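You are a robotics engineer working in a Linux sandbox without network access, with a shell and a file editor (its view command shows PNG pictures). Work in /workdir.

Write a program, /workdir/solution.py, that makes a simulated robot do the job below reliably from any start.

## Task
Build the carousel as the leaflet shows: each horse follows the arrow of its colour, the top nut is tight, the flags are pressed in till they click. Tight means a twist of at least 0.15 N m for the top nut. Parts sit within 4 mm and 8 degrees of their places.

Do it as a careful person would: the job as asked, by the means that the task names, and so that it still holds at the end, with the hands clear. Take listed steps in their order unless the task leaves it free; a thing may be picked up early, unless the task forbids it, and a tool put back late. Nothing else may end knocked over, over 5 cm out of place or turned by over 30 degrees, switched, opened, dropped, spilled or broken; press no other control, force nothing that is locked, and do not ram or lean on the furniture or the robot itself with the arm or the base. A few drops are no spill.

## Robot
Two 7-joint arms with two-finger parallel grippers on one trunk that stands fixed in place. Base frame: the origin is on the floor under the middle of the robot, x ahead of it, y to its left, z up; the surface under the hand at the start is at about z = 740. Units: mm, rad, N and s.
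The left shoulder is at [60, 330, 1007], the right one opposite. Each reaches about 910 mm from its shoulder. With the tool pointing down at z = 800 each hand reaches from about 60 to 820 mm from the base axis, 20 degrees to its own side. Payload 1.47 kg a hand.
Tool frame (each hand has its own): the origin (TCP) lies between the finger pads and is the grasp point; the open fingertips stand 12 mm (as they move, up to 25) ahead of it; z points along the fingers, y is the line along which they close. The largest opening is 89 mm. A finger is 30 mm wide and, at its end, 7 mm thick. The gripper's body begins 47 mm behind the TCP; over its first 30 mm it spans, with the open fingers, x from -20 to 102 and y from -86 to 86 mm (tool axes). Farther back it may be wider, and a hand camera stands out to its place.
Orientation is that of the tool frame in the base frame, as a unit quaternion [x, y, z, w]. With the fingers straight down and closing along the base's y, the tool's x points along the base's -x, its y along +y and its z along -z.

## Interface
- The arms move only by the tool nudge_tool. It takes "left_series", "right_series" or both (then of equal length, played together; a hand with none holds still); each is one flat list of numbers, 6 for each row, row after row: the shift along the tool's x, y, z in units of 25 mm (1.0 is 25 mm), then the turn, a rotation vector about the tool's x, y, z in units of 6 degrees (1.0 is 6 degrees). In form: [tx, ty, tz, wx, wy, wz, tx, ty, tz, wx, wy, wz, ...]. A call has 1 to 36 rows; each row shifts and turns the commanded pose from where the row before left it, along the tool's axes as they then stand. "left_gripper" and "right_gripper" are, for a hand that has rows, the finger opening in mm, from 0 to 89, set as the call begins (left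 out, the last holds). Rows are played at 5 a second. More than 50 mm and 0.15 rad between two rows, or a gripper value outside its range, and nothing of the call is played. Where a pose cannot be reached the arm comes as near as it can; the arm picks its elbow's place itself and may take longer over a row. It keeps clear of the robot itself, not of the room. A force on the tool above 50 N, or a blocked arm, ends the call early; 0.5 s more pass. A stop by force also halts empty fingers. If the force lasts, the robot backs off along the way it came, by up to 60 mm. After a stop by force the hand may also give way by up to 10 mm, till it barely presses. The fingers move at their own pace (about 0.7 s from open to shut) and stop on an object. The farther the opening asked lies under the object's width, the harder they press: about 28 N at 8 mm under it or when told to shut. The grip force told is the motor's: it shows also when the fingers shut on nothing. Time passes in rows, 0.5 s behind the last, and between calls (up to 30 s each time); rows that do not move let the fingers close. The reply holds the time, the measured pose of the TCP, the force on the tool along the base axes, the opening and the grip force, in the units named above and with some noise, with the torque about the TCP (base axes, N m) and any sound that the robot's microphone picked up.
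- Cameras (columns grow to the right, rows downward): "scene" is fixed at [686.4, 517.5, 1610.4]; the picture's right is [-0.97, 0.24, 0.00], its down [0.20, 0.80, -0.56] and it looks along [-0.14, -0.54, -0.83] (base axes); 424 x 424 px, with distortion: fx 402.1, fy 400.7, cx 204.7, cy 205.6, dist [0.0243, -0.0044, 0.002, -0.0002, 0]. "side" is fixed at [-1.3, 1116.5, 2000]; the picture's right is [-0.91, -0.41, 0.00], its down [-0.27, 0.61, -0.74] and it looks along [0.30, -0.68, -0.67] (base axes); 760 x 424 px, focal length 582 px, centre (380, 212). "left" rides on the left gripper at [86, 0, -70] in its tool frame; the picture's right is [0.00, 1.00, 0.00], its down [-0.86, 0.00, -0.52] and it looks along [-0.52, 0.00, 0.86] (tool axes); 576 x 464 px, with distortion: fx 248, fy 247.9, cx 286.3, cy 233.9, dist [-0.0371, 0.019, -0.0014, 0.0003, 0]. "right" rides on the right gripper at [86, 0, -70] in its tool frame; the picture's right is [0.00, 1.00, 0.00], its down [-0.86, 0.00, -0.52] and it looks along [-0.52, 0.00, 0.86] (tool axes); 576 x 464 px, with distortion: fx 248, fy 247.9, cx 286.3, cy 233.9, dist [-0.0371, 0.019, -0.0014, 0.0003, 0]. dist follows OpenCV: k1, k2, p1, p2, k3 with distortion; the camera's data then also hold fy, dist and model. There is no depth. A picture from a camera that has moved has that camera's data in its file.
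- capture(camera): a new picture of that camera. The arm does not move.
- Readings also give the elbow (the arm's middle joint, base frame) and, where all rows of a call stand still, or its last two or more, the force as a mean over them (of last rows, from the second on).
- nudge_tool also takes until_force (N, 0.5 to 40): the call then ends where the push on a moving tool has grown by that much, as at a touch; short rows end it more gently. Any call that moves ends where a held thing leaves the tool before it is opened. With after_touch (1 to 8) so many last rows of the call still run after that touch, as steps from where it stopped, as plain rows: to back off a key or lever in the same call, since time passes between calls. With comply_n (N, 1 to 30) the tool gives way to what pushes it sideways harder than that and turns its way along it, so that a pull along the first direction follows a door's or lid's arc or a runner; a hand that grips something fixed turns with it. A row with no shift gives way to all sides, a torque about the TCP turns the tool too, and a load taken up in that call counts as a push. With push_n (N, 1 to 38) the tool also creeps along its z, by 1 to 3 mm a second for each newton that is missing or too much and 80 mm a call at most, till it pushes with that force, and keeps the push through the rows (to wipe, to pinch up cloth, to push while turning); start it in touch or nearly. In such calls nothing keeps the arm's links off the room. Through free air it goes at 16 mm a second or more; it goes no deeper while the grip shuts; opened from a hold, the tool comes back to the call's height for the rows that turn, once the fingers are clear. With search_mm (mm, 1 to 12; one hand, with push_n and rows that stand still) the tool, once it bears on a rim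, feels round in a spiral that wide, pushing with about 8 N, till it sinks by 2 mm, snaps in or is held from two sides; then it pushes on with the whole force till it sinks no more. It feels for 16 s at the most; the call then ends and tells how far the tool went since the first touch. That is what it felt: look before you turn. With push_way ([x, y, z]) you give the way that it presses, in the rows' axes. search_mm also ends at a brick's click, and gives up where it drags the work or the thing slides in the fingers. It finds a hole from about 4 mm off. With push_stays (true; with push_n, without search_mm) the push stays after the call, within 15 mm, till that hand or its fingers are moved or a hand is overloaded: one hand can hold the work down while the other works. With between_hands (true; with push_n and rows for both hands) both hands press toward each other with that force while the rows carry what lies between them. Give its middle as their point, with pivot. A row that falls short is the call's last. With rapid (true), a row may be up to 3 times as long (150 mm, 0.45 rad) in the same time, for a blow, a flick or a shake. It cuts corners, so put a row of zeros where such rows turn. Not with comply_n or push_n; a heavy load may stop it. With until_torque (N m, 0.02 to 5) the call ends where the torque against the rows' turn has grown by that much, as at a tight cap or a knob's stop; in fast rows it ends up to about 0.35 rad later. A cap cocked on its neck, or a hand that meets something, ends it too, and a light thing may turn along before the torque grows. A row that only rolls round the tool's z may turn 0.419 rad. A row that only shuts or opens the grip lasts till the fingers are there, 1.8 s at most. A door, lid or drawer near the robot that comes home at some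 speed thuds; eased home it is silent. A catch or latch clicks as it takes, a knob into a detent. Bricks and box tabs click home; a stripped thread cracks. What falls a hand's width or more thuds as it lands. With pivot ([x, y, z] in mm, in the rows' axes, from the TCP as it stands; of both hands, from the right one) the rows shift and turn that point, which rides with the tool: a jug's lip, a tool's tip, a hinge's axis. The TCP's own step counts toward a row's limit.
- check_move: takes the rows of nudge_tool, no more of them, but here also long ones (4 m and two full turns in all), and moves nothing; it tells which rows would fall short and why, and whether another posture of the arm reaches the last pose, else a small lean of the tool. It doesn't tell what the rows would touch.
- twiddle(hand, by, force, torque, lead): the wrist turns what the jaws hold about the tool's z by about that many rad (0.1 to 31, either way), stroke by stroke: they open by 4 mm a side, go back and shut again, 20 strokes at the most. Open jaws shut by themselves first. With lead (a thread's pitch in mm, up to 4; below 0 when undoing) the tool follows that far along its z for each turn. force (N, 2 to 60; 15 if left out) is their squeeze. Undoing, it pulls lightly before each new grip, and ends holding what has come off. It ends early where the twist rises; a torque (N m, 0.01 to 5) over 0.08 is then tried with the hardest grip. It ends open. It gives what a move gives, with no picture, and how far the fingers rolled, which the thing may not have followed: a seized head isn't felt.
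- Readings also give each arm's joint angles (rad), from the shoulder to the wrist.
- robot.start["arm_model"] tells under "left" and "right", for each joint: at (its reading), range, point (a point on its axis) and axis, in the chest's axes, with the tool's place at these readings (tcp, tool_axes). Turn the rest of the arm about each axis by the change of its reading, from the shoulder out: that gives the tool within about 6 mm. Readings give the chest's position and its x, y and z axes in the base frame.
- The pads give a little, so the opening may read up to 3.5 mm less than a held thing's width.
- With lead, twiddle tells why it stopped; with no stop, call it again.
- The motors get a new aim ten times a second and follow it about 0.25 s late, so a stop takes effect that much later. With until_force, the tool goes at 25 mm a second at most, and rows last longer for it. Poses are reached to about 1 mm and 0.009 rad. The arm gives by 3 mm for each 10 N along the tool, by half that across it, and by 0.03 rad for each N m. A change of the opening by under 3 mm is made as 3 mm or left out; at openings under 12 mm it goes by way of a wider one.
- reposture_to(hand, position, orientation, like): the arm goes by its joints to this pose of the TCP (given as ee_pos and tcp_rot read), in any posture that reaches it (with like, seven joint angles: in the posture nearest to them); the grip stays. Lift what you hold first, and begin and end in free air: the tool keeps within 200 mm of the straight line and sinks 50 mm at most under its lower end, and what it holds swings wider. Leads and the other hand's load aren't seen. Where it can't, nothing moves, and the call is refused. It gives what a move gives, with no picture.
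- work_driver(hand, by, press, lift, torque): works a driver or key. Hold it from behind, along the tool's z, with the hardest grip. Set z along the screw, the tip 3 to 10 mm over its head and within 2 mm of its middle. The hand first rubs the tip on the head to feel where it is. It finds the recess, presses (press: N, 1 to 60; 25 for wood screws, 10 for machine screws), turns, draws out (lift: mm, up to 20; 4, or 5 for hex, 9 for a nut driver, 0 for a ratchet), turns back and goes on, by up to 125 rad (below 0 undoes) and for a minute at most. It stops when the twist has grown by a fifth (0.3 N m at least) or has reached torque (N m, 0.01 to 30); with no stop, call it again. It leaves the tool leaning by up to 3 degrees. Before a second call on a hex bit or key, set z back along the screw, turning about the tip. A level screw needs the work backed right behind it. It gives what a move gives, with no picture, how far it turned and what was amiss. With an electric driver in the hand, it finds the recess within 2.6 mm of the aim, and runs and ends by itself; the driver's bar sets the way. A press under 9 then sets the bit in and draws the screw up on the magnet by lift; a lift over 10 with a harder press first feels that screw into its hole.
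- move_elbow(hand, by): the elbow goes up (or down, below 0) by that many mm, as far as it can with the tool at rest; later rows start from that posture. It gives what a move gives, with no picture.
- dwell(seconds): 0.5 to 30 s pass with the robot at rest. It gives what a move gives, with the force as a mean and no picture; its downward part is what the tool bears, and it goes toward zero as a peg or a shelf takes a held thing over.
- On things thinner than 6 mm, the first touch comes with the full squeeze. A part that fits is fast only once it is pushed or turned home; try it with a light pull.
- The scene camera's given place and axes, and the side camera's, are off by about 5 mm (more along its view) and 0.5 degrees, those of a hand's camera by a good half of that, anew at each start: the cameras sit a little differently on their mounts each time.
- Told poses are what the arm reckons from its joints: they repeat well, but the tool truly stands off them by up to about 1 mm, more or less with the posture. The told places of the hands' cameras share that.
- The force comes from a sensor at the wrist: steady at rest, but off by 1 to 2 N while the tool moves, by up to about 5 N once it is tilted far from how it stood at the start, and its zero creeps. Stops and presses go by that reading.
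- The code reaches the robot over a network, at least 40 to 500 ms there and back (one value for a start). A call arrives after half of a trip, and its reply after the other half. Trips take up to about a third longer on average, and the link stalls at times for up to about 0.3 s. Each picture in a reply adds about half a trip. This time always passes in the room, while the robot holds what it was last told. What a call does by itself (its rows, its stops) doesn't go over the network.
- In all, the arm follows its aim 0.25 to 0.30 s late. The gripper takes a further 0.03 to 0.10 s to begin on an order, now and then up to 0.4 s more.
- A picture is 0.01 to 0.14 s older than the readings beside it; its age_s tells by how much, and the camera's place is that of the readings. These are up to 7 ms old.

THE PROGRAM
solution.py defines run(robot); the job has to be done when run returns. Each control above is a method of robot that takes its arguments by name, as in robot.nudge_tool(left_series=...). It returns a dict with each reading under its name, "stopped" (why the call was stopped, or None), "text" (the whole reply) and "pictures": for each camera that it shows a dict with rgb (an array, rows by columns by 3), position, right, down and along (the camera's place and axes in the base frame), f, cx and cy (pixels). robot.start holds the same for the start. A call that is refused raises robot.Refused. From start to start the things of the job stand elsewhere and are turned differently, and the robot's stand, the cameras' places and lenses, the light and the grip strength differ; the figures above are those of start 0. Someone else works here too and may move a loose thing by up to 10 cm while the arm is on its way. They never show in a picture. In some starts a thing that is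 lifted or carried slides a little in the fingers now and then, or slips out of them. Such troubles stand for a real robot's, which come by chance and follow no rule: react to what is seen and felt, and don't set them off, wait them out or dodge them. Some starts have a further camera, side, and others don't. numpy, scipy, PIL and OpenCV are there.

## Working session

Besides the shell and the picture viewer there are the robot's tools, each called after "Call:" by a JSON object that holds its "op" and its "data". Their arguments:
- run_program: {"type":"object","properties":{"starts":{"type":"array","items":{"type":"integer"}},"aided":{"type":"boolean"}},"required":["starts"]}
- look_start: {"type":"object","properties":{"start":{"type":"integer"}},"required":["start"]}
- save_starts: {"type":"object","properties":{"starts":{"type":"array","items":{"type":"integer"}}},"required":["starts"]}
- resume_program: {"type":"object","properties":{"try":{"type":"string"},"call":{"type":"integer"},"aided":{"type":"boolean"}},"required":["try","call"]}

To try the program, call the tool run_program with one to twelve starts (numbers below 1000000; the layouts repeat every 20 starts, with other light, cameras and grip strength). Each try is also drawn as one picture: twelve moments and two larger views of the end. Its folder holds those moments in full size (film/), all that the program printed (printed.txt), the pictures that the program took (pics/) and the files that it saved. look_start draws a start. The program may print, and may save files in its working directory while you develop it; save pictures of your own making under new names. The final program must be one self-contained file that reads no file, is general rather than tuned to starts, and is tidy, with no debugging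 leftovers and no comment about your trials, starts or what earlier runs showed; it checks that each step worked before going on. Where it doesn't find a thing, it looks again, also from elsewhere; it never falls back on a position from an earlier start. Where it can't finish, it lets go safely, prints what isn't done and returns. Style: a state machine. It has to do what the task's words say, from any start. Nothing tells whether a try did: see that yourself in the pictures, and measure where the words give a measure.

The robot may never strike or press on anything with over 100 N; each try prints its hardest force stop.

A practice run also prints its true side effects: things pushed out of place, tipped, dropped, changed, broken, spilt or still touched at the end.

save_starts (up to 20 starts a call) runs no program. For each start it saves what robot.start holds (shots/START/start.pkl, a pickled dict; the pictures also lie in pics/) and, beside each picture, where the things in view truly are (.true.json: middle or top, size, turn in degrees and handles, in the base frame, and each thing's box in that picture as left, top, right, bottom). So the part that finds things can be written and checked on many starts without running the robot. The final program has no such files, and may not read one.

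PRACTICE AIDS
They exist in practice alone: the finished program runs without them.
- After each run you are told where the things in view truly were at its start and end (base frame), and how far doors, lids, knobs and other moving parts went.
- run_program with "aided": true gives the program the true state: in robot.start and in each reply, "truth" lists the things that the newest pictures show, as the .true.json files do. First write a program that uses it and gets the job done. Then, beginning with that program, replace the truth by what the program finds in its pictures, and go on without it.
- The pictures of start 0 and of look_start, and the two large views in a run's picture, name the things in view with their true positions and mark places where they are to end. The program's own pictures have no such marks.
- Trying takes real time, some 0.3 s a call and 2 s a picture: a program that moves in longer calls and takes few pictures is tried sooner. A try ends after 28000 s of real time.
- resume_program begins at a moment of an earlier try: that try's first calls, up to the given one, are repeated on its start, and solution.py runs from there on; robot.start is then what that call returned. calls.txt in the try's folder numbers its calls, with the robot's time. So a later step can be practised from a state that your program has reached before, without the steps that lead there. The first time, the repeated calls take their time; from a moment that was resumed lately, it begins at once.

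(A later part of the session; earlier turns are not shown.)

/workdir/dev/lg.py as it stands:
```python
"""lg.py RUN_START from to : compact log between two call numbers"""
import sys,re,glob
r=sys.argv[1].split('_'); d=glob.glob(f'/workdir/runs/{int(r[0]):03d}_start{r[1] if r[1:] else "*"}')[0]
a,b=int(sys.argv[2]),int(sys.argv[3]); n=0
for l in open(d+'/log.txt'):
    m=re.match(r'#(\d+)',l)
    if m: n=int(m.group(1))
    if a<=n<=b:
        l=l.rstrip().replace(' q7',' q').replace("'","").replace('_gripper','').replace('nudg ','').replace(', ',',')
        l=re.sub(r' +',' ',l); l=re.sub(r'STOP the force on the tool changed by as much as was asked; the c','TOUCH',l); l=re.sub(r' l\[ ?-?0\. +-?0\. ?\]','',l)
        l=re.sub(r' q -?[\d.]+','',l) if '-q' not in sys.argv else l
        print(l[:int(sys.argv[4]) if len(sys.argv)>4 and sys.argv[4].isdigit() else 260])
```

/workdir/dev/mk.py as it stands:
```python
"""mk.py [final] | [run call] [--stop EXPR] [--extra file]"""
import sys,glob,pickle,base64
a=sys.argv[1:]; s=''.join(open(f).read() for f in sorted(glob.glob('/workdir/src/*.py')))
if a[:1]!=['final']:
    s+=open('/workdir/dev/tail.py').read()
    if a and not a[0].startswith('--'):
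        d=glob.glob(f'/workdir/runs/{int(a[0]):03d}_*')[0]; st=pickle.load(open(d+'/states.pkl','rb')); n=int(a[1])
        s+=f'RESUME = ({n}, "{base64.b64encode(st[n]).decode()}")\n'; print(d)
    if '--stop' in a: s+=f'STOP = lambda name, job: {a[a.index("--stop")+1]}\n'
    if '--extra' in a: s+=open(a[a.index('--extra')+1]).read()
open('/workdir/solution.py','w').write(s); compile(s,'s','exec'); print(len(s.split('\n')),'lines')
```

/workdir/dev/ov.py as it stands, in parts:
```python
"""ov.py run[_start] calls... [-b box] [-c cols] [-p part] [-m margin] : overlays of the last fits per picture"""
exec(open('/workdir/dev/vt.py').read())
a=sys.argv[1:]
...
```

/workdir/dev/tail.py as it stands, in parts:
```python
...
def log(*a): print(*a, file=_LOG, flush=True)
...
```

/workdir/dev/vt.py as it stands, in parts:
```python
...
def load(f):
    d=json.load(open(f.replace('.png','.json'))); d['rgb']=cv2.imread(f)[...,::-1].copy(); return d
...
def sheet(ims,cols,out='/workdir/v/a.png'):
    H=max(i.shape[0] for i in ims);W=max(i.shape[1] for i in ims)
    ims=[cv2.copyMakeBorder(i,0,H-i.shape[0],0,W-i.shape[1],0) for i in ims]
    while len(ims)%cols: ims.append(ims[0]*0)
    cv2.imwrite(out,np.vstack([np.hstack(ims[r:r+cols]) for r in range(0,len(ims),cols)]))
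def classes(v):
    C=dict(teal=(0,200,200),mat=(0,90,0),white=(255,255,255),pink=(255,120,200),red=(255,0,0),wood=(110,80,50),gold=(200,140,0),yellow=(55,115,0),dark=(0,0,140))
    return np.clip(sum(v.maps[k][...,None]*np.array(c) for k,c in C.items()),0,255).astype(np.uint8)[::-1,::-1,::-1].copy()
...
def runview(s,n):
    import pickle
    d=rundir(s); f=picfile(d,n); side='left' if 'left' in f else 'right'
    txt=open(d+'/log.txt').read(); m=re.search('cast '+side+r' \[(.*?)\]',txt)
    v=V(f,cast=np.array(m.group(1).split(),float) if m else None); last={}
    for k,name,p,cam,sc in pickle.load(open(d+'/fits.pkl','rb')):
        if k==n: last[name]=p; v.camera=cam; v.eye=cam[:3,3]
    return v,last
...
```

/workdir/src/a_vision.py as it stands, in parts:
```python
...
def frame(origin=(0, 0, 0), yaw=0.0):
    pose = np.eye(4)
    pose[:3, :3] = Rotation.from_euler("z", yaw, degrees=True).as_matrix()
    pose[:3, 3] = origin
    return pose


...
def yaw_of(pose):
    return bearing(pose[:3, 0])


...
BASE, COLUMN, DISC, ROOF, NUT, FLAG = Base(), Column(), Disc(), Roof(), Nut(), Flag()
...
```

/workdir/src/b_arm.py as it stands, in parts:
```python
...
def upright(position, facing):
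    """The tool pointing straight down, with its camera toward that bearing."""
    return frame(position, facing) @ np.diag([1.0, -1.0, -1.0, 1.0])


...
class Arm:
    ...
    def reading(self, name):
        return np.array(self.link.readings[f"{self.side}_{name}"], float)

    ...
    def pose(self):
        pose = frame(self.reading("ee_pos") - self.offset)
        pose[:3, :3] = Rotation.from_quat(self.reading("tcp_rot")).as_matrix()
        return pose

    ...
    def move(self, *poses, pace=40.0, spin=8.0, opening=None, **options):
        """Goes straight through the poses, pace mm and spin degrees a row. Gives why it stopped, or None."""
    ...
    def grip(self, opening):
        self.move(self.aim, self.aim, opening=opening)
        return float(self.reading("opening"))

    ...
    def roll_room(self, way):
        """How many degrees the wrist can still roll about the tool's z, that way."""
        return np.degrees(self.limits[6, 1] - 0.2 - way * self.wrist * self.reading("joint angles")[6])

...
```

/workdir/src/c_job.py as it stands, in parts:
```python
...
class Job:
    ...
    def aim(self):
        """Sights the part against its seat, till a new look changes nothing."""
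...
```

```bash
cd /workdir && grep "^== \(APPROACH\|INSERT\)" runs/015_start4/log.txt | tr '\n' ';' | sed 's/== //g; s/ after//g'; echo; python3 dev/lg.py 15_4 $(grep "^== GRASP.*horse 13" runs/015_start4/log.txt | head -1 | sed 's/.*#\([0-9]*\).*/\1/' | awk '{print $1-1, $1+28}') | grep -v "^ T s"
```

```text
APPROACH #29 column 16;INSERT #42 column 16;APPROACH #49 white horse 15;INSERT #64 white horse 15;APPROACH #70 teal horse 14;INSERT #85 teal horse 14;APPROACH #90 pink horse 13;INSERT #103 pink horse 13;INSERT #112 pink horse 13;INSERT #121 pink horse 13;INSERT #130 pink horse 13;INSERT #138 pink horse 13;INSERT #151 pink horse 13;
#93 215.9 l n3 {left: 20.0} [481.7,176.8,893.4] b180.0 [-0. -0.] F [0.4,0.0,0.1] Mz -0.01 op 20.0
#94 PIC left
 T pink horse [483.0,175.0,800.0] -90.0 0
 climb pink horse 0.69 [481. 175.02 749.3 ] y-90.0 d [-0.37 -0.52 0. ]
 fit pink horse 17 [481.06 174.91 749.3 ] y-90.2 d [ 0.06 -0.12 0. ]
== GRASP after #94 pink horse 13
#95 218.3 l n1 {left: 20.0} [481.7,176.9,893.4] b180.0 [-0. -0.] F [0.2,0.0,0.3] Mz 0.0 op 20.0
#96 221.0 l n8 {until_force: 6} [481.1,176.6,856.0] b180.0 [-0. -0.] F [0.2,-0.1,0.5] Mz 0.0 op 20.0
#97 PIC left
 T pink horse [483.0,175.0,800.0] -90.0 0
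 climb pink horse 0.66 [479.77 175.21 749.3 ] y-95.6 d [-1.28 0.3 0. ]
 fit pink horse 18 [480.47 174.84 749.3 ] y-94.1 d [ 0.69 -0.38 0. ]
#98 224.0 l n2 {left: 0.0} [481.0,176.6,856.1] b180.0 [-0. -0.] F [0.0,-0.3,0.2] Mz -0.01 op 5.9
#99 225.8 l n4 [481.1,176.7,887.8] b180.0 [-0. -0.] F [0.2,0.1,0.1] Mz -0.01 op 5.9
== CARRY after #99 pink horse 13
#100 227.6 l n3 [481.6,176.6,975.1] b180.0 [-0. -0.] F [0.0,-0.2,0.1] Mz 0.0 op 5.9
#101 233.8 l n25 [649.9,21.1,975.4] b-0.5 [-0. -0.1] F [0.0,0.2,0.3] Mz 0.0 op 5.9
#102 235.5 l n3 {left: 0.0} [650.0,21.1,908.2] b0.0 [ 0.1 -0.1] F [0.2,-0.3,-0.2] Mz -0.01 op 5.9
== AIM after #102 pink horse 13
#103 PIC left
 T pink horse [646.0,21.0,852.0] 90.0 0
 fit base 161 [597.09 20.2 768.3 ] y-0.3 d [-0.24 0.2 0. ]
 fit pink horse 15 [649.73 21.09 801.41] y90.0 l[ 0.14 -0.48] d [-0.12 1.31 0. ]
== INSERT after #103 pink horse 13
#104 237.9 l n2 [649.8,20.1,878.8] b-0.5 [-0.2 0.5] F [0.5,0.0,0.3] Mz 0.0 op 5.9
#105 239.1 l n1 [649.6,21.5,877.6] b-0.5 [-0.1 0.5] F [0.4,-0.1,0.4] Mz 0.0 op 5.9
#106 240.3 l n1 [649.6,21.4,877.7] b-0.5 [-0.1 0.5] F [0.4,-0.2,0.6] Mz 0.0 op 5.9
#107 241.9 l n7 {until_force: 3.5} [649.4,21.4,875.2] b-0.5 [-0.1 0.5] F [0.0,0.0,0.7] Mz 0.0 op 5.9 TOUCH
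#108 259.5 l n5 {push_n: 10,search_mm: 3} [653.3,21.1,874.3] b-1.0 [0.1 0.7] F [-2.7,-0.4,9.2] Mz 0.0 op 5.9 [the left tool went since the first touch: [2.9,0.7,-0.6]]
#109 261.4 l n4 [653.2,23.1,901.1] b-0.5 [0.1 0.2] F [0.1,0.0,-0.3] Mz 0.0 op 5.9
== AIM after #109 pink horse 13
#110 PIC left
 T pink horse [647.0,22.0,846.0] 90.0 4
 fit base 159 [597.16 20.18 768.3 ] y-0.2 d [ 0.06 -0.02 0. ]
 fit pink horse 8 [652.45 22.2 794.3 ] y89.6 l[0.23 0.09] d [-0.49 -0.24 -0. ]
#111 263.8 l n1 [649.8,20.2,908.9] b0.0 [-0. 0.7] F [0.0,0.2,0.2] Mz 0.0 op 5.9
#112 PIC left
 T pink horse [644.0,19.0,853.0] 90.0 4
 fit base 159 [597.42 20.13 768.3 ] y-0.1 d [ 0.26 -0.05 -0. ]
 fit pink horse 9 [649.32 18.73 802.1 ] y90.1 l[0.1 0.33] d [-0.43 0.05 -0. ]
== INSERT after #112 pink horse 13
#113 266.4 l n2 [650.5,19.9,879.4] b0.0 [-0.5 0.6] F [0.0,-0.2,0.6] Mz 0.0 op 5.9
#114 267.6 l n1 [650.3,21.8,877.4] b0.0 [-0.5 0.6] F [-0.1,-0.3,-0.1] Mz 0.0 op 5.9
#115 268.8 l n1 [649.3,21.8,878.6] b0.0 [-0.3 0.6] F [0.0,-0.1,0.1] Mz 0.0 op 5.9
#116 270.6 l n7 {until_force: 3.5} [649.3,21.4,874.9] b0.0 [-0.3 0.6] F [0.4,-0.1,0.6] Mz 0.0 op 5.9 TOUCH
#117 288.2 l n5 {push_n: 10,search_mm: 3} [649.6,23.0,874.0] b-0.9 [-0.2 1.3] F [-1.5,-2.0,8.1] Mz 0.01 op 5.9 [the left tool went since the first touch: [0.0,1.6,-0.6]]
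#118 290.1 l n4 [649.1,24.9,901.2] b0.2 [-0.1 0.3] F [0.0,-0.2,-0.1] Mz 0.0 op 5.9
== AIM after #118 pink horse 13
#119 PIC left
 T pink horse [642.0,24.0,846.0] 90.0 5
 fit base 160 [597.15 20.24 768.3 ] y-0.1 d [-0.27 0.11 -0. ]
 fit pink horse 5 [649.16 23.09 794.4 ] y90.3 l[-0.07 0.22] d [-0.1 -0.95 -0. ]
#120 292.6 l n1 [649.8,21.4,907.5] b0.2 [-0.1 0.3] F [0.2,0.0,0.0] Mz 0.0 op 5.9
#121 PIC left
 T pink horse [643.0,20.0,852.0] 90.0 5
 fit base 158 [597.14 20.26 768.3 ] y-0.2 d [-0.01 0.02 0. ]
 fit pink horse 6 [649.77 19.96 800.7 ] y90.3 l[-0.06 0.13] d [-0.19 -0.58 -0. ]
== INSERT after #121 pink horse 13
#122 294.9 l n2 [650.3,20.7,877.8] b-0.3 [-0.1 0.8] F [0.1,0.0,0.7] Mz 0.0 op 5.9
```

```bash
cd /workdir && cat > dev/sl.py <<'EOF'
"""part centre against TCP (raw readings), at the grasp picture and at each AIM picture"""
import sys,re,glob,numpy as np
np.set_printoptions(precision=1,suppress=True)
for d in sorted(glob.glob(f'/workdir/runs/{int(sys.argv[1]):03d}_*')):
    print(d[-10:], [l.strip()[-30:] for l in open(d+'/log.txt') if 'cast left' in l])
    L=open(d+'/log.txt').read().split('\n'); pos={}; out=''; first=False
    for i,l in enumerate(L):
        m=re.match(r'== (\w+) after #\d+ (.*) (\d+)$',l)
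        if m:
            st,name=m.group(1),m.group(2); first=st in('GRASP',) or (st=='AIM' and prev=='CARRY'); prev=st
        m=re.match(r'#(\d+) [\d.]+ \w+ (\w) n\d+ (\{.*?\})? ?\[(.*?)\] b(\S+)',l)
        if m: pos[m.group(2)]=(np.array(m.group(4).split(','),float),float(m.group(5)))
        m=re.match(r'#(\d+) PIC (\w)',l)
        if m and first:
            first=False; p,b=pos[m.group(2)]; c=[]
            for k in L[i+1:i+14]:
                t=re.match(r' +T (.*) \[(.*)\] (\S+) (\S+)',k)
                if t and name.split()[-1] in t.group(1): c.append((np.array(t.group(2).split(','),float)-p,float(t.group(3))-b,t.group(4)))
                if k.startswith('#'): break
            if not c: continue
            v,yw,tl=min(c,key=lambda x:np.linalg.norm(x[0])); a=np.radians(b)
            s=f'{v[0]*np.cos(a)+v[1]*np.sin(a):.1f},{-v[0]*np.sin(a)+v[1]*np.cos(a):.1f},{v[2]:.1f} y{(yw+180)%360-180:.0f} t{tl}'
            if st=='GRASP': g=s
            else: print(f'   #{m.group(1)} {name:12s} {g:30s} -> {s}')
EOF
python3 dev/sl.py 15
```

```text
015_start0 [' 0.15] offset [0.08 1.12 1.54]']
   #40 column       -0.1,-0.4,-54.6 y-174 t0       -> -0.3,0.2,-55.0 y-174 t0
   #63 white horse  -0.8,1.7,-57.0 y89 t0          -> -1.6,0.2,-69.0 y90 t0
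   #137 teal horse   -0.5,1.0,-56.9 y90 t0          -> -1.5,-0.2,-57.1 y90 t0
   #158 pink horse   -1.3,1.8,-56.8 y90 t0          -> -1.7,0.7,-57.2 y90 t0
   #178 white horse  -1.2,1.1,-57.0 y90 t0          -> -1.4,0.3,-57.6 y90 t0
   #209 teal horse   -0.3,1.8,-57.6 y90 t0          -> -1.1,0.2,-57.8 y90 t0
   #232 pink horse   -1.1,0.7,-57.8 y92 t0          -> -1.3,-0.4,-63.2 y90 t0
015_start1 ['11] offset [-0.4   0.34  1.66]']
   #40 column       -0.0,-0.5,-53.9 y-174 t0       -> 0.1,0.6,-55.1 y-174 t0
   #61 white horse  -0.3,1.4,-57.4 y90 t0          -> -2.0,-0.3,-58.9 y90 t0
   #79 teal horse   -0.6,1.4,-57.2 y90 t0          -> -1.1,0.4,-58.0 y90 t0
   #98 pink horse   -1.7,1.7,-56.9 y91 t0          -> -1.1,0.8,-57.4 y90 t0
   #119 white horse  -0.7,1.5,-57.2 y90 t0          -> 0.0,0.6,-57.9 y90 t0
   #140 teal horse   -1.2,1.2,-57.1 y90 t0          -> -0.6,-0.4,-57.0 y90 t0
   #163 pink horse   -1.2,1.9,-57.4 y89 t0          -> -1.6,-1.2,-58.1 y90 t0
   #183 canopy disc  0.0,-0.8,-22.1 y-180 t0        -> -0.1,0.9,-22.1 y180 t0
   #202 roof         -0.5,-0.5,-32.5 y180 t0        -> -1.0,-0.3,-32.0 y180 t0
   #221 top nut      -1.1,-0.7,-11.4 y-0 t0         -> -0.6,-0.4,-12.5 y-0 t1
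   #326 flag         -8.0,1.8,-25.6 y164 t0         -> -9.6,0.3,-24.6 y177 t0
015_start2 ['-0.5 ] offset [0.66 1.78 2.22]']
   #40 column       -0.1,-0.3,-55.3 y-174 t0       -> 0.7,-0.3,-55.7 y-174 t0
   #60 white horse  0.1,1.5,-57.7 y90 t0           -> 0.2,-0.3,-58.3 y90 t0
   #78 teal horse   -0.5,1.2,-57.7 y89 t0          -> -1.3,-0.0,-58.0 y90 t0
   #97 pink horse   -0.3,1.1,-58.1 y90 t0          -> -1.8,0.5,-58.9 y90 t0
   #117 white horse  -0.9,1.5,-58.3 y89 t0          -> -0.7,0.8,-58.3 y90 t0
   #140 teal horse   -1.4,2.0,-58.1 y89 t0          -> -1.0,0.8,-58.3 y90 t0
   #165 pink horse   -1.3,1.5,-58.1 y90 t0          -> -0.7,0.1,-58.1 y90 t0
   #187 canopy disc  -0.0,-0.4,-21.6 y180 t0        -> 0.3,0.0,-22.3 y-180 t0
   #207 roof         0.1,-0.9,-31.0 y180 t0         -> -0.3,-0.4,-30.8 y180 t0
   #228 top nut      -2.0,-1.3,-11.1 y-0 t0         -> -1.0,0.0,-11.9 y-0 t0
   #343 flag         8.3,-1.5,-25.8 y-8 t0          -> 8.1,-0.9,-25.9 y-4 t0
   #366 flag         -10.8,0.1,-26.2 y176 t0        -> -10.4,1.0,-27.7 y175 t0
015_start3 [' 0.07] offset [0.49 2.48 0.78]']
   #40 column       -0.7,-0.7,-54.2 y-174 t0       -> -0.1,0.2,-54.6 y-173 t0
   #61 white horse  -1.1,2.8,-56.9 y90 t0          -> 0.0,-0.1,-57.5 y90 t0
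   #81 teal horse   -0.9,3.5,-56.8 y90 t0          -> -0.4,-1.4,-57.7 y90 t0
   #100 pink horse   -1.8,2.7,-56.4 y90 t0          -> -2.3,-1.2,-57.6 y90 t0
   #120 white horse  -1.3,2.9,-56.5 y91 t0          -> -2.4,-0.5,-57.3 y90 t0
   #141 teal horse   -0.9,3.0,-57.1 y90 t0          -> -3.1,0.6,-57.2 y90 t0
   #161 pink horse   -1.8,3.7,-56.8 y89 t0          -> -1.1,0.1,-57.6 y90 t0
   #183 canopy disc  -0.7,-0.7,-23.2 y-180 t0       -> -0.2,-0.0,-22.8 y-180 t0
   #208 roof         -0.6,-1.1,-32.1 y180 t0        -> -0.6,-0.1,-31.9 y-180 t0
   #229 top nut      -1.4,-0.9,-11.5 y-0 t0         -> -1.3,-0.5,-12.0 y-0 t0
   #333 flag         10.3,-1.7,-24.9 y-10 t0        -> 9.3,-1.2,-24.9 y-4 t0
   #429 flag         9.7,2.8,-24.4 y14 t0           -> 8.3,-0.0,-23.6 y4 t0
   #458 flag         -10.4,-0.2,-25.0 y177 t0       -> -11.4,0.6,-25.0 y177 t0
   #487 flag         -10.3,-0.9,-24.8 y-177 t0      -> -10.9,-0.5,-24.0 y-176 t0
   #548 flag         -11.3,-1.6,-25.0 y-177 t0      -> -10.5,-0.0,-24.8 y-178 t0
   #567 flag         -11.2,-0.4,-24.7 y175 t0       -> -10.8,1.1,-25.4 y175 t0
015_start4 ['11] offset [ 0.23  1.53 -0.59]']
   #40 column       0.3,-0.4,-55.8 y-174 t0        -> 0.5,-0.5,-56.8 y-174 t0
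   #62 white horse  -2.0,1.9,-56.0 y90 t0          -> -2.2,-1.0,-57.0 y90 t0
   #83 teal horse   -1.3,1.5,-56.1 y90 t0          -> -2.7,-1.1,-56.3 y90 t0
   #103 pink horse   -1.9,1.6,-56.0 y90 t0          -> -4.0,-0.1,-56.2 y90 t0
015_start5 ['18] offset [ 0.53 -0.83 -0.09]']
   #40 column       -0.6,0.3,-53.7 y-174 t0        -> 0.0,0.6,-54.6 y-174 t1
   #62 white horse  0.1,0.0,-56.5 y90 t0           -> -0.9,-0.2,-55.8 y90 t0
   #82 teal horse   -0.2,-0.5,-56.3 y90 t0         -> -0.7,1.0,-56.4 y90 t0
   #104 pink horse   0.3,-0.3,-55.6 y91 t0          -> 2.0,1.5,-56.9 y90 t0
   #127 white horse  1.3,-1.6,-56.2 y91 t0          -> 1.9,-0.2,-55.8 y90 t0
   #150 teal horse   0.2,-0.8,-56.3 y90 t0          -> 0.8,-0.9,-56.3 y90 t0
   #172 pink horse   1.0,-1.2,-56.3 y90 t0          -> -0.3,-0.6,-55.5 y90 t0
   #192 canopy disc  -1.2,0.1,-23.1 y-180 t0        -> -0.1,-0.1,-23.5 y-180 t0
   #213 roof         -0.8,-0.2,-32.5 y-180 t0       -> -0.7,-0.6,-33.0 y-180 t0
   #242 top nut      -1.5,0.6,-11.8 y-0 t0          -> -0.9,0.1,-11.5 y-0 t0
   #337 flag         -7.4,-0.2,-23.9 y-171 t0       -> -9.6,0.1,-23.2 y-176 t1
   #360 flag         5.6,-1.1,-24.0 y1 t0           -> 4.7,1.8,-23.1 y4 t0
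   #395 flag         5.5,-1.0,-23.6 y3 t0           -> 7.6,-0.1,-23.7 y4 t0
   #424 flag         5.7,-1.4,-23.8 y-0 t0          -> 6.9,-0.2,-23.5 y-0 t0
   #463 flag         -7.7,1.9,-23.9 y177 t0         -> -7.6,-0.2,-23.3 y177 t0
   #495 flag         -8.2,0.8,-23.8 y179 t0         -> -8.1,-0.1,-23.5 y180 t0
```

```bash
cd /workdir && cat > dev/crop.py <<'EOF'
"""crop.py x0 y0 x1 y1 scale cols run_start:call ...  (pictures turned upright, pixel box in the raw picture) [-k classes]"""
exec(open('/workdir/dev/vt.py').read())
a=sys.argv[1:]; K='-k' in a
if K: a.remove('-k')
x0,y0,x1,y1=map(int,a[:4]); s=float(a[4]); ims=[]
for it in a[6:]:
    r,ns=it.split(':')
    for n in ns.split(','):
        v,_=runview(r,int(n))
        for src in ([np.clip(v.rgb*1.15,0,255).astype(np.uint8)[...,::-1]]+([classes(v)[::-1,::-1]] if K else [])):
            im=cv2.resize(src[y0:y1,x0:x1][::-1,::-1],None,fx=s,fy=s,interpolation=cv2.INTER_CUBIC); cv2.putText(im,r+':'+n,(3,14),0,.5,(0,255,255)); ims.append(im)
sheet(ims,int(a[5]))
EOF
python3 dev/crop.py 216 165 356 335 2.6 4 15_0:63,232,137,158 15_4:103,62,110 15_5:104
```

```text
(no output)
```

View /workdir/v/a.png

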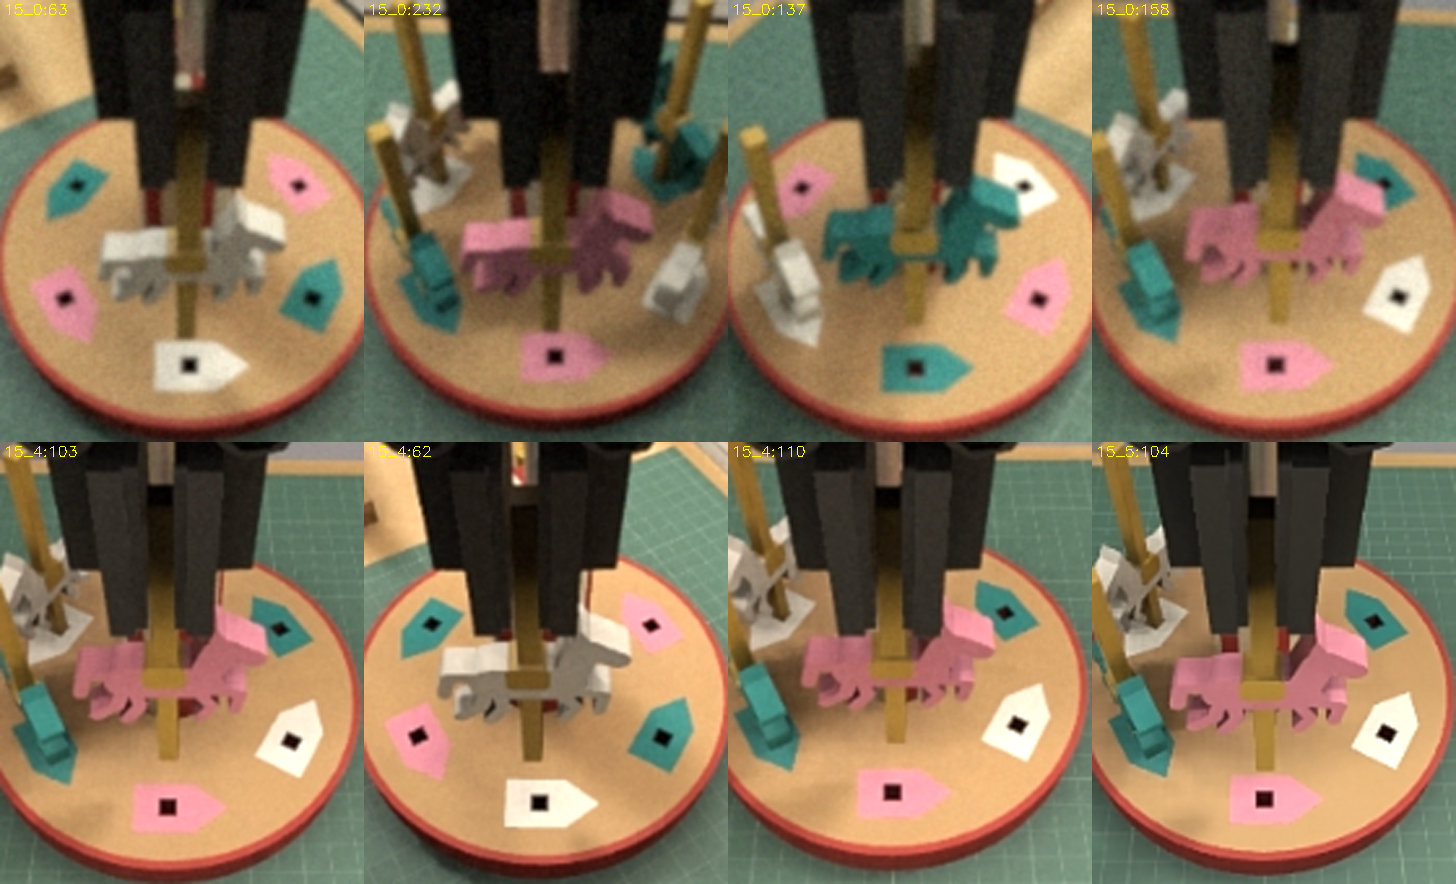

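```bash
cd /workdir && python3 dev/crop.py 216 165 356 375 2.2 5 15_3:343,347,326,452,333 15_0:0 2>/dev/null || python3 dev/crop.py 216 165 356 375 2.2 5 15_3:343,347,326,452,333,339,429,458,464,487
```

```text
(no output)
```

View /workdir/v/a.png

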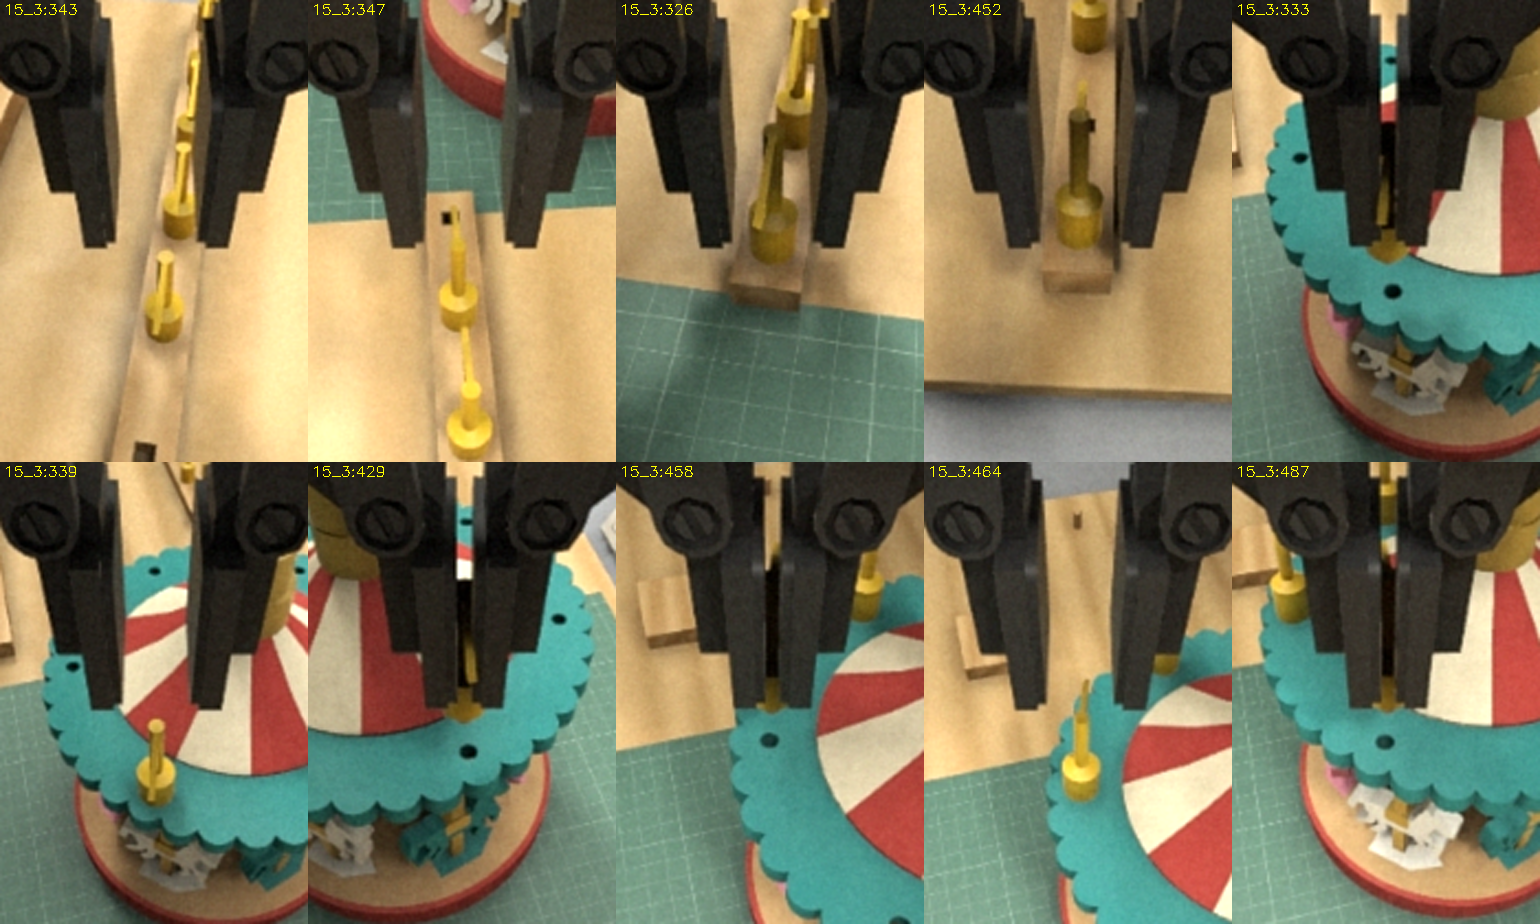

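```bash
cd /workdir && python3 dev/lg.py 15_2 343 380 200 | grep -v "^ T [sctpw]\|climb canopy"| tail -42; for s in 1 2 5; do echo; n=$(grep "^== RELEASE.*nut" runs/015_start$s/log.txt | sed 's/.*#\([0-9]*\).*/\1/'); python3 dev/lg.py 15_$s $((n-11)) $((n+3)) 150 | grep -v "^ T [sctpw]\|climb"; done
```

```text
#364 656.8 l n25 [627.4,-38.5,960.6] b-92.8 [ 0.1 -0.2] F [0.2,0.0,0.2] Mz 0.0 op 4.4
#365 657.9 l n2 {left: 0.0} [626.5,-38.3,927.7] b-92.8 [-0.2 0. ] F [-0.2,0.6,0.5] Mz 0.0 op 4.4
== AIM after #365 flag 5
#366 PIC left
 T flag peg [628.0,-28.0,900.0] 82.0 0
 fit canopy disc 22 [596.96 16.02 854.7 ] y-2.8 d [-0.57 -1.03 0. ]
 fit canopy disc 22 [596.95 16.01 854.7 ] y-2.8 d [0.72 0.64 0. ]
 fit canopy disc 22 [596.95 16.01 854.7 ] y-2.8 d [0.61 0.76 0. ]
 fit flag 8 [625.62 -38.14 879.2 ] y-92.8 l[-0.14 -0.14] d [-0.34 2.11 0.06]
== INSERT after #366 flag 5
#367 660.1 l n1 [627.0,-38.0,916.1] b-92.8 [-0.2 0.2] F [0.1,-0.2,0.4] Mz 0.0 op 4.4
#368 661.0 l n1 [626.7,-39.1,915.2] b-92.8 [-0.1 0.1] F [0.2,-0.1,0.1] Mz 0.0 op 4.4
#369 661.9 l n1 [626.9,-37.8,915.3] b-92.8 [-0.1 0.1] F [0.3,-0.1,-0.2] Mz 0.0 op 4.4
#370 663.4 l n5 {until_force: 3.5} [627.3,-38.4,912.0] b-92.8 [-0.1 0.1] F [0.0,-0.3,1.2] Mz 0.0 op 4.4 TOUCH
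#371 680.9 l n5 {push_n: 26,search_mm: 3} [623.9,-37.9,910.1] b-92.8 [-0.6 0.6] F [0.3,-1.8,8.1] Mz -0.01 op 4.4 [the left tool went since the first touch: [-3.1,0.6,-1.7]]
#372 682.0 l n2 [624.0,-36.0,919.2] b-92.8 [-0. -0.] F [-0.1,-0.4,-0.4] Mz 0.01 op 4.4
== AIM after #372 flag 5
#373 PIC left
 T flag peg [625.0,-26.0,895.0] 83.0 4
 fit canopy disc 11 [596.22 18.25 854.7 ] y-2.1 d [-1.32 1.2 0. ]
 fit canopy disc 11 [595.91 31.18 854.7 ] y8.4 d [ 0.16 1.32 -0. ]
 fit canopy disc 17 [595.31 15.04 854.7 ] y-3.9 d [-0.22 0.89 0. ]
 fit flag 0 [623.33 -37.95 870.64] y-92.8 d [0. 0. 0.]
#374 684.1 l n1 [626.1,-38.7,926.2] b-92.8 [-0. -0.] F [0.2,-0.2,-0.1] Mz -0.01 op 4.4
#375 PIC left
 T flag peg [627.0,-28.0,903.0] 83.0 4
 fit canopy disc 11 [596.14 18.3 854.7 ] y-1.7 d [-1.39 1.25 0. ]
 fit canopy disc 8 [596.73 32.27 854.7 ] y9.8 d [-0.64 3.42 -0. ]
 fit canopy disc 14 [596.19 15.17 854.7 ] y-4.5 d [0.56 1.42 0. ]
 fit flag 0 [625.43 -40.65 877.64] y-92.8 d [0. 0. 0.]
== INSERT after #375 flag 5
#376 686.3 l n1 [626.5,-38.5,915.8] b-92.8 [-0.1 0.1] F [0.1,-0.2,0.3] Mz 0.0 op 4.4
#377 687.7 l n5 {until_force: 3.5} [626.9,-38.9,910.6] b-92.8 [-0.1 0.1] F [0.1,-0.2,0.7] Mz 0.01 op 4.4 TOUCH
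#378 705.0 l n5 {push_n: 26,search_mm: 3} [630.8,-36.7,909.9] b-93.1 [-0.2 0.1] F [-3.3,2.2,8.7] Mz 0.01 op 4.4 [the left tool went since the first touch: [3.8,2.4,-0.2]]
#379 706.1 l n2 [631.2,-36.5,919.9] b-93.1 [-0.2 0.1] F [0.4,-0.2,0.1] Mz -0.01 op 4.4
== AIM after #379 flag 5
#380 PIC left
 T flag peg [632.0,-27.0,896.0] 82.0 1
 fit canopy disc 13 [594.41 16.36 854.7 ] y-3.1 d [-3.12 -0.69 0. ]
 fit canopy disc 18 [594.73 12.42 854.7 ] y-6.5 d [-0.6 1.8 0. ]
 fit canopy disc 19 [594.55 12.44 854.7 ] y-6.4 d [-0.58 1.24 0. ]
 fit flag 0 [630.73 -38.52 871.34] y-93.1 l[-0.24 0.09] d [0. 0. 0.]

#293 528.0 r n16 [598.5,20.9,929.9] b-172.3 [-0.2 -0.1] F [-1.2,0.9,0.5] Mz -0.01 op 39.2
#294 529.0 r n1 [598.7,20.6,929.9] b-172.5 [-0.1 -0.1] F [-1.0,0.8,0.7] Mz 0.0 op 39.2
#295 530.3 r n2 {right: 0.0} [599.2,18.7,930.4] b-172.7 [-0.2 -0. ] F [-1.1,-2.2,1.6] Mz -0.01 op 24.8
#296 531.8 r n4 [599.2,18.3,930.4] b167.6 [-0.1 0.2] F [-0.8,-3.0,1.2] Mz 0.1 op 24.4
#297 533.3 r n4 [598.9,18.3,930.9] b147.8 [0.1 0.3] F [-2.5,-3.4,2.5] Mz 0.1 op 24.1
#298 534.8 r n4 [598.5,17.6,931.1] b127.8 [-0.1 0.4] F [-3.7,-4.3,3.4] Mz 0.13 op 24.1
#299 536.3 r n4 [598.4,18.6,931.6] b108.0 [-0. 0.6] F [-3.7,-3.5,3.5] Mz 0.22 op 24.1
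#300 537.8 r n4 [596.8,19.5,930.5] b87.7 [0. 0.3] F [-4.9,-2.2,2.8] Mz 0.08 op 24.8
#301 539.4 r n4 [597.7,21.3,929.9] b68.0 [-0. -0.] F [-1.2,3.1,1.0] Mz 0.27 op 24.4
#302 540.9 r n2 {right: 39.0} [598.5,20.2,930.1] b67.6 [-0. -0.] F [-1.0,1.1,0.6] Mz -0.01 op 39.2
#303 543.9 l n11 [483.9,199.2,913.6] b-56.9 [-29.3 46. ] F [-0.1,0.6,-0.1] Mz -0.11 op 5.9
#304 549.7 repo l n0 [399.5,300.6,1001.8] b90.2 [-0.2 -0. ] F [-0.4,0.2,-0.4] Mz -0.01 op 5.9
== RELEASE after #304 top nut 7
#305 550.8 r n2 {right: 36.0} [598.7,20.2,930.0] b67.6 [-0. -0.] F [-1.0,1.0,0.6] Mz -0.01 op 35.9
#306 552.3 r n4 [598.5,21.1,985.5] b67.6 [-0. -0.] F [-0.8,1.1,0.4] Mz 0.0 op 35.9
== CHECK after #306 top nut 7
#307 PIC right
 fit canopy disc 20 [599.22 19.14 854.67] y-0.7 d [ 1.14 -1.44 -0. ]
 fit canopy disc 26 [596.23 17.64 854.67] y-3.7 d [-0.49 -1.11 0. ]
 fit canopy disc 25 [596.16 17.66 854.67] y-3.7 d [ 0.85 -0.88 -0. ]
== NEXT after #307 flag 6
== APPROACH after #307 flag 6

#298 524.2 r n4 [598.5,18.6,932.1] b-86.8 [-0.1 0.1] F [0.8,-4.4,2.4] Mz 0.06 op 24.4
#299 525.7 r n4 [598.1,18.4,931.9] b-106.4 [-0.4 0.1] F [-0.6,-4.4,2.8] Mz 0.05 op 24.4
#300 526.9 r n2 [598.1,18.8,931.8] b-137.1 [-0.2 0.4] F [-1.5,-4.9,3.1] Mz 0.12 op 24.4
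#301 529.1 r n2 {right: 39.0} [598.0,18.1,931.6] b-137.2 [-0.2 0.2] F [0.9,-0.2,0.4] Mz 0.01 op 38.8
#302 533.1 r n16 [597.2,20.8,929.8] b-171.3 [-0.2 -0. ] F [0.8,-0.2,-0.1] Mz 0.01 op 38.8
#303 534.0 r n1 [597.2,20.8,930.0] b-171.4 [-0.2 -0. ] F [0.8,-0.3,0.0] Mz 0.01 op 38.8
#304 535.6 r n2 {right: 0.0} [599.1,18.1,930.6] b-171.6 [-0.2 0.2] F [0.6,-3.4,1.1] Mz 0.01 op 24.4
#305 537.1 r n4 [598.7,18.3,931.1] b168.6 [-0.2 0.3] F [1.2,-3.8,2.0] Mz 0.14 op 24.4
#306 538.6 r n4 [598.0,17.7,931.1] b148.9 [0.2 0.2] F [0.3,-5.1,2.0] Mz 0.24 op 24.8
#307 540.8 r n2 {right: 39.0} [598.2,16.2,930.6] b149.0 [0.1 0.2] F [0.3,-0.5,-0.4] Mz 0.01 op 38.8
#308 543.8 l n11 [491.5,203.5,914.8] b-58.0 [-27.3 47. ] F [-0.8,-0.3,-0.1] Mz 0.1 op 6.0
#309 549.5 repo l n0 [400.6,301.6,1002.5] b90.2 [-0. 0.2] F [0.0,-0.3,0.3] Mz 0.0 op 6.0
== RELEASE after #309 top nut 7
#310 550.5 r n2 {right: 36.0} [598.5,16.4,930.4] b149.0 [0.1 0.2] F [0.7,-0.5,-0.4] Mz 0.01 op 35.6
#311 552.0 r n4 [598.1,16.7,985.9] b149.0 [0.1 0.2] F [0.5,-0.5,-0.2] Mz 0.01 op 35.6
== CHECK after #311 top nut 7
#312 PIC right
 fit canopy disc 20 [597.79 18.61 854.7 ] y-1.9 d [-0.61 -2.33 0. ]
 fit canopy disc 32 [597.69 16.95 854.7 ] y-3.5 d [ 0.63 -1.17 0. ]
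 fit canopy disc 29 [597.72 16.99 854.7 ] y-3.5 d [ 0.63 -1.27 0. ]
== NEXT after #312 flag 6
== APPROACH after #312 flag 6

#303 588.4 r n4 [598.5,19.4,933.1] b19.8 [-0.4 0.2] F [1.6,-1.8,0.0] Mz 0.03 op 24.9
#304 590.1 r n4 [598.3,18.7,933.2] b-64.8 [-0.4 0.2] F [0.9,-2.9,0.1] Mz 0.03 op 24.9
#305 592.0 r n4 [598.0,18.2,932.3] b-133.0 [-0.2 0.2] F [0.8,-2.3,-0.1] Mz 0.03 op 24.9
#306 593.4 r n2 {right: 39.0} [598.4,20.0,932.3] b-132.6 [-0.1 -0. ] F [0.1,0.3,-0.1] Mz 0.01 op 38.8
#307 597.5 r n16 [598.2,20.0,932.5] b-170.5 [-0.3 -0.1] F [0.1,0.4,0.1] Mz 0.01 op 38.8
#308 598.6 r n1 [597.9,20.0,932.3] b-170.6 [-0.2 -0.1] F [-0.1,0.6,0.0] Mz 0.0 op 38.8
#309 600.0 r n2 {right: 0.0} [598.2,18.5,931.6] b-170.6 [-0.1 -0. ] F [-0.3,-2.3,0.4] Mz -0.02 op 24.9
#310 601.7 r n4 [598.5,19.4,931.1] b104.4 [-0.2 0.1] F [1.3,-0.8,-0.3] Mz 0.0 op 24.9
#311 603.4 r n4 [597.9,18.2,931.0] b19.7 [-0.2 0.2] F [-0.4,-2.7,0.2] Mz 0.27 op 24.9
#312 604.9 r n2 {right: 39.0} [597.8,20.2,931.0] b19.6 [-0.2 0.2] F [0.2,0.4,-0.2] Mz 0.0 op 38.8
#313 608.0 l n11 [485.5,196.6,913.9] b-57.9 [-29.2 46. ] F [-0.8,0.2,1.9] Mz 0.09 op 6.1
#314 614.0 repo l n0 [400.2,299.1,999.8] b89.9 [0.1 0.2] F [-0.4,0.1,1.6] Mz 0.0 op 6.1
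== RELEASE after #314 top nut 7
#315 615.2 r n2 {right: 36.0} [598.0,20.3,931.0] b19.6 [-0.2 0.2] F [0.2,0.3,0.0] Mz 0.0 op 35.5
#316 616.9 r n4 [598.4,19.9,985.9] b19.7 [-0.2 0.2] F [0.1,0.3,-0.4] Mz 0.0 op 35.5
== CHECK after #316 top nut 7
#317 PIC right
 fit canopy disc 20 [598.08 17.57 855.2 ] y0.5 d [-0.85 -2.6 -0. ]
 fit canopy disc 28 [596.97 17.86 855.2 ] y-0.7 d [-0.61 -1.32 0. ]
 fit canopy disc 28 [596.97 17.87 855.2 ] y-0.7 d [-0.32 -1.39 0. ]
== NEXT after #317 flag 6
== APPROACH after #317 flag 6
```

```bash
cd /workdir && python3 - <<'EOF'
s=open('dev/mk.py').read()
s=s.replace("d=glob.glob(f'/workdir/runs/{int(a[0]):03d}_*')[0];","r=a[0].split('_'); d=glob.glob(f'/workdir/runs/{int(r[0]):03d}_start{r[1] if r[1:] else \"*\"}')[0];")
open('dev/mk.py','w').write(s)
EOF
cat > dev/x1.py <<'EOF'

def truth(job, names=("base", "nut", "disc", "roof", "column")):
    r = job.link.robot.capture(camera="scene"); _N[0] += 1
    log("      TT", [(t["name"][-6:], t.get("centre") or t.get("top"), t.get("yaw"), t.get("tilt")) for t in r["truth"] if any(n in t["name"] for n in names)])
def tighten(self):
    arm = self.arm
    centre = arm.pose[:3, 3]; arm.aim = arm.pose
    truth(self)
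    def screw(turn, spin, **k):
        arm.move(*[arm.aim @ frame((0, 0, 0), part) for part in (turn / 2, turn)], spin=spin, **k)
        z = arm.pose[2, 3]; arm.aim = arm.aim.copy(); 
        return arm.reading("moment")[2]
    twist = 0
    for k in range(12):
        while arm.roll_room(1) > 6 and twist < 0.35:
            turn = min(arm.roll_room(1), 15 if twist > 0.07 else 110)
            twist = screw(turn, 5 if twist > 0.07 else 22, push_n=25 if twist > 0.07 else 8)
            if twist > 0.07: truth(self)
        z = arm.pose[2, 3]
        arm.aim = arm.pose
        arm.grip(NUT.width + 14)
        truth(self)
        if twist >= 0.35: break
        arm.aim = arm.pose
        arm.screw(-arm.roll_room(-1))
        arm.move(upright(np.r_[centre[:2], z], yaw_of(arm.aim)))
        arm.grip(0)
    raise SystemExit
Job.tighten = tighten
EOF
python3 dev/mk.py 15_3 234 --extra dev/x1.py; python3 -c "
import json;print(json.load(open('shots/3/pics/000_scene.true.json')))" | cut -c1-1500
```

```text
/workdir/runs/015_start3
1300 lines
{'time_s': 0.0, 'things': [{'name': 'striped column', 'centre': [578.0, -305.0, 793.0], 'size': [34.0, 34.0, 88.0], 'yaw': -90.0, 'tilt': 0, 'foot_top_z': [749.0, 837.0], 'box': [206, 162, 218, 193]}, {'name': 'pink horse', 'centre': [483.0, 335.0, 800.0], 'size': [48.0, 8.0, 102.0], 'yaw': -90.0, 'tilt': 0, 'foot_top_z': [749.0, 851.0], 'box': [227, 288, 233, 324]}, {'name': 'white horse', 'centre': [568.0, 255.0, 800.0], 'size': [48.0, 8.0, 102.0], 'yaw': -90.0, 'tilt': 0, 'foot_top_z': [749.0, 851.0], 'box': [191, 264, 197, 298]}, {'name': 'teal horse', 'centre': [483.0, 255.0, 800.0], 'size': [48.0, 8.0, 102.0], 'yaw': -90.0, 'tilt': 0, 'foot_top_z': [749.0, 851.0], 'box': [231, 267, 235, 301]}, {'name': 'pink horse', 'centre': [483.0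, 175.0, 800.0], 'size': [48.0, 8.0, 102.0], 'yaw': -90.0, 'tilt': 0, 'foot_top_z': [749.0, 851.0], 'box': [232, 246, 237, 280]}, {'name': 'white horse', 'centre': [568.0, 335.0, 800.0], 'size': [48.0, 8.0, 102.0], 'yaw': -90.0, 'tilt': 0, 'foot_top_z': [749.0, 851.0], 'box': [186, 286, 193, 322]}, {'name': 'teal horse', 'centre': [568.0, 175.0, 800.0], 'size': [48.0, 8.0, 102.0], 'yaw': -90.0, 'tilt': 0, 'foot_top_z': [749.0, 851.0], 'box': [195, 245, 201, 277]}, {'name': 'canopy disc', 'centre': [663.0, -185.0, 772.0], 'size': [152.0, 150.0, 23.0], 'yaw': -90.0, 'tilt': 0, 'foot_top_z': [761.0, 784.0], 'box': [154, 190, 206, 216]}, {'name': 'striped roof', 'centre': [503.0, -165.0, 770.0], 'size': [100.0, 100.0, 42.0], 'yaw': -90.0, 'tilt':
```

Call:
{"op": "resume_program", "data": {"try": "015_start3", "call": 234, "aided": true}}

```text
start 3: the program ran to its end; ended at 514 s after 81 calls; force stops 0; side effects: none; picture: runs/016_start3/film.png
truly, at the start (base frame, mm): striped column middle [578.0, -305.0, 793.0], turned -90.0 degrees; pink horse middle [483.0, 335.0, 800.0], turned -90.0 degrees; white horse middle [568.0, 255.0, 800.0], turned -90.0 degrees; teal horse middle [483.0, 255.0, 800.0], turned -90.0 degrees; pink horse middle [483.0, 175.0, 800.0], turned -90.0 degrees; white horse middle [568.0, 335.0, 800.0], turned -90.0 degrees; teal horse middle [568.0, 175.0, 800.0], turned -90.0 degrees; canopy disc middle [663.0, -185.0, 772.0], turned -90.0 degrees; striped roof middle [503.0, -165.0, 770.0], turned -90.0 degrees; top nut middle [488.0, -290.0, 766.0], turned 90.0 degrees; flag peg middle [658.0, 343.0, 774.0], turned -90.0 degrees; flag peg middle [658.0, 301.0, 774.0], turned -90.0 degrees; flag peg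 middle [658.0, 259.0, 774.0], turned -90.0 degrees; flag peg middle [658.0, 217.0, 774.0], turned -90.0 degrees; flag peg middle [658.0, 175.0, 774.0], turned -90.0 degrees; flag peg middle [658.0, 133.0, 774.0], turned -90.0 degrees
truly, at the end (base frame, mm): striped column middle [600.0, 20.0, 812.0], turned -138.0 degrees; pink horse middle [562.0, 56.0, 804.0], turned -133.0 degrees; white horse middle [550.0, 4.0, 804.0], turned -73.0 degrees; teal horse middle [613.0, 71.0, 804.0], turned 167.0 degrees; pink horse middle [639.0, -17.0, 804.0], turned 47.0 degrees; white horse middle [651.0, 35.0, 804.0], turned 107.0 degrees; teal horse middle [588.0, -32.0, 804.0], turned -13.0 degrees; canopy disc middle [601.0, 20.0, 867.0], turned -144.0 degrees; striped roof middle [601.0, 21.0, 885.0], turned -145.0 degrees; top nut middle [600.0, 20.0, 923.0], turned -6.0 degrees; flag peg middle [658.0, 343.0, 774.0], turned -90.0 degrees; flag peg middle [658.0, 301.0, 774.0], turned -90.0 degrees; flag peg middle [658.0, 259.0, 774.0], turned -90.0 degrees; flag peg middle [658.0, 217.0, 774.0], turned -90.0 degrees; flag peg middle [658.0, 175.0, 774.0], turned -90.0 degrees; flag peg middle [658.0, 133.0, 774.0], turned -90.0 degrees
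dev stop
calls 315 real 327 sim 514.2
```

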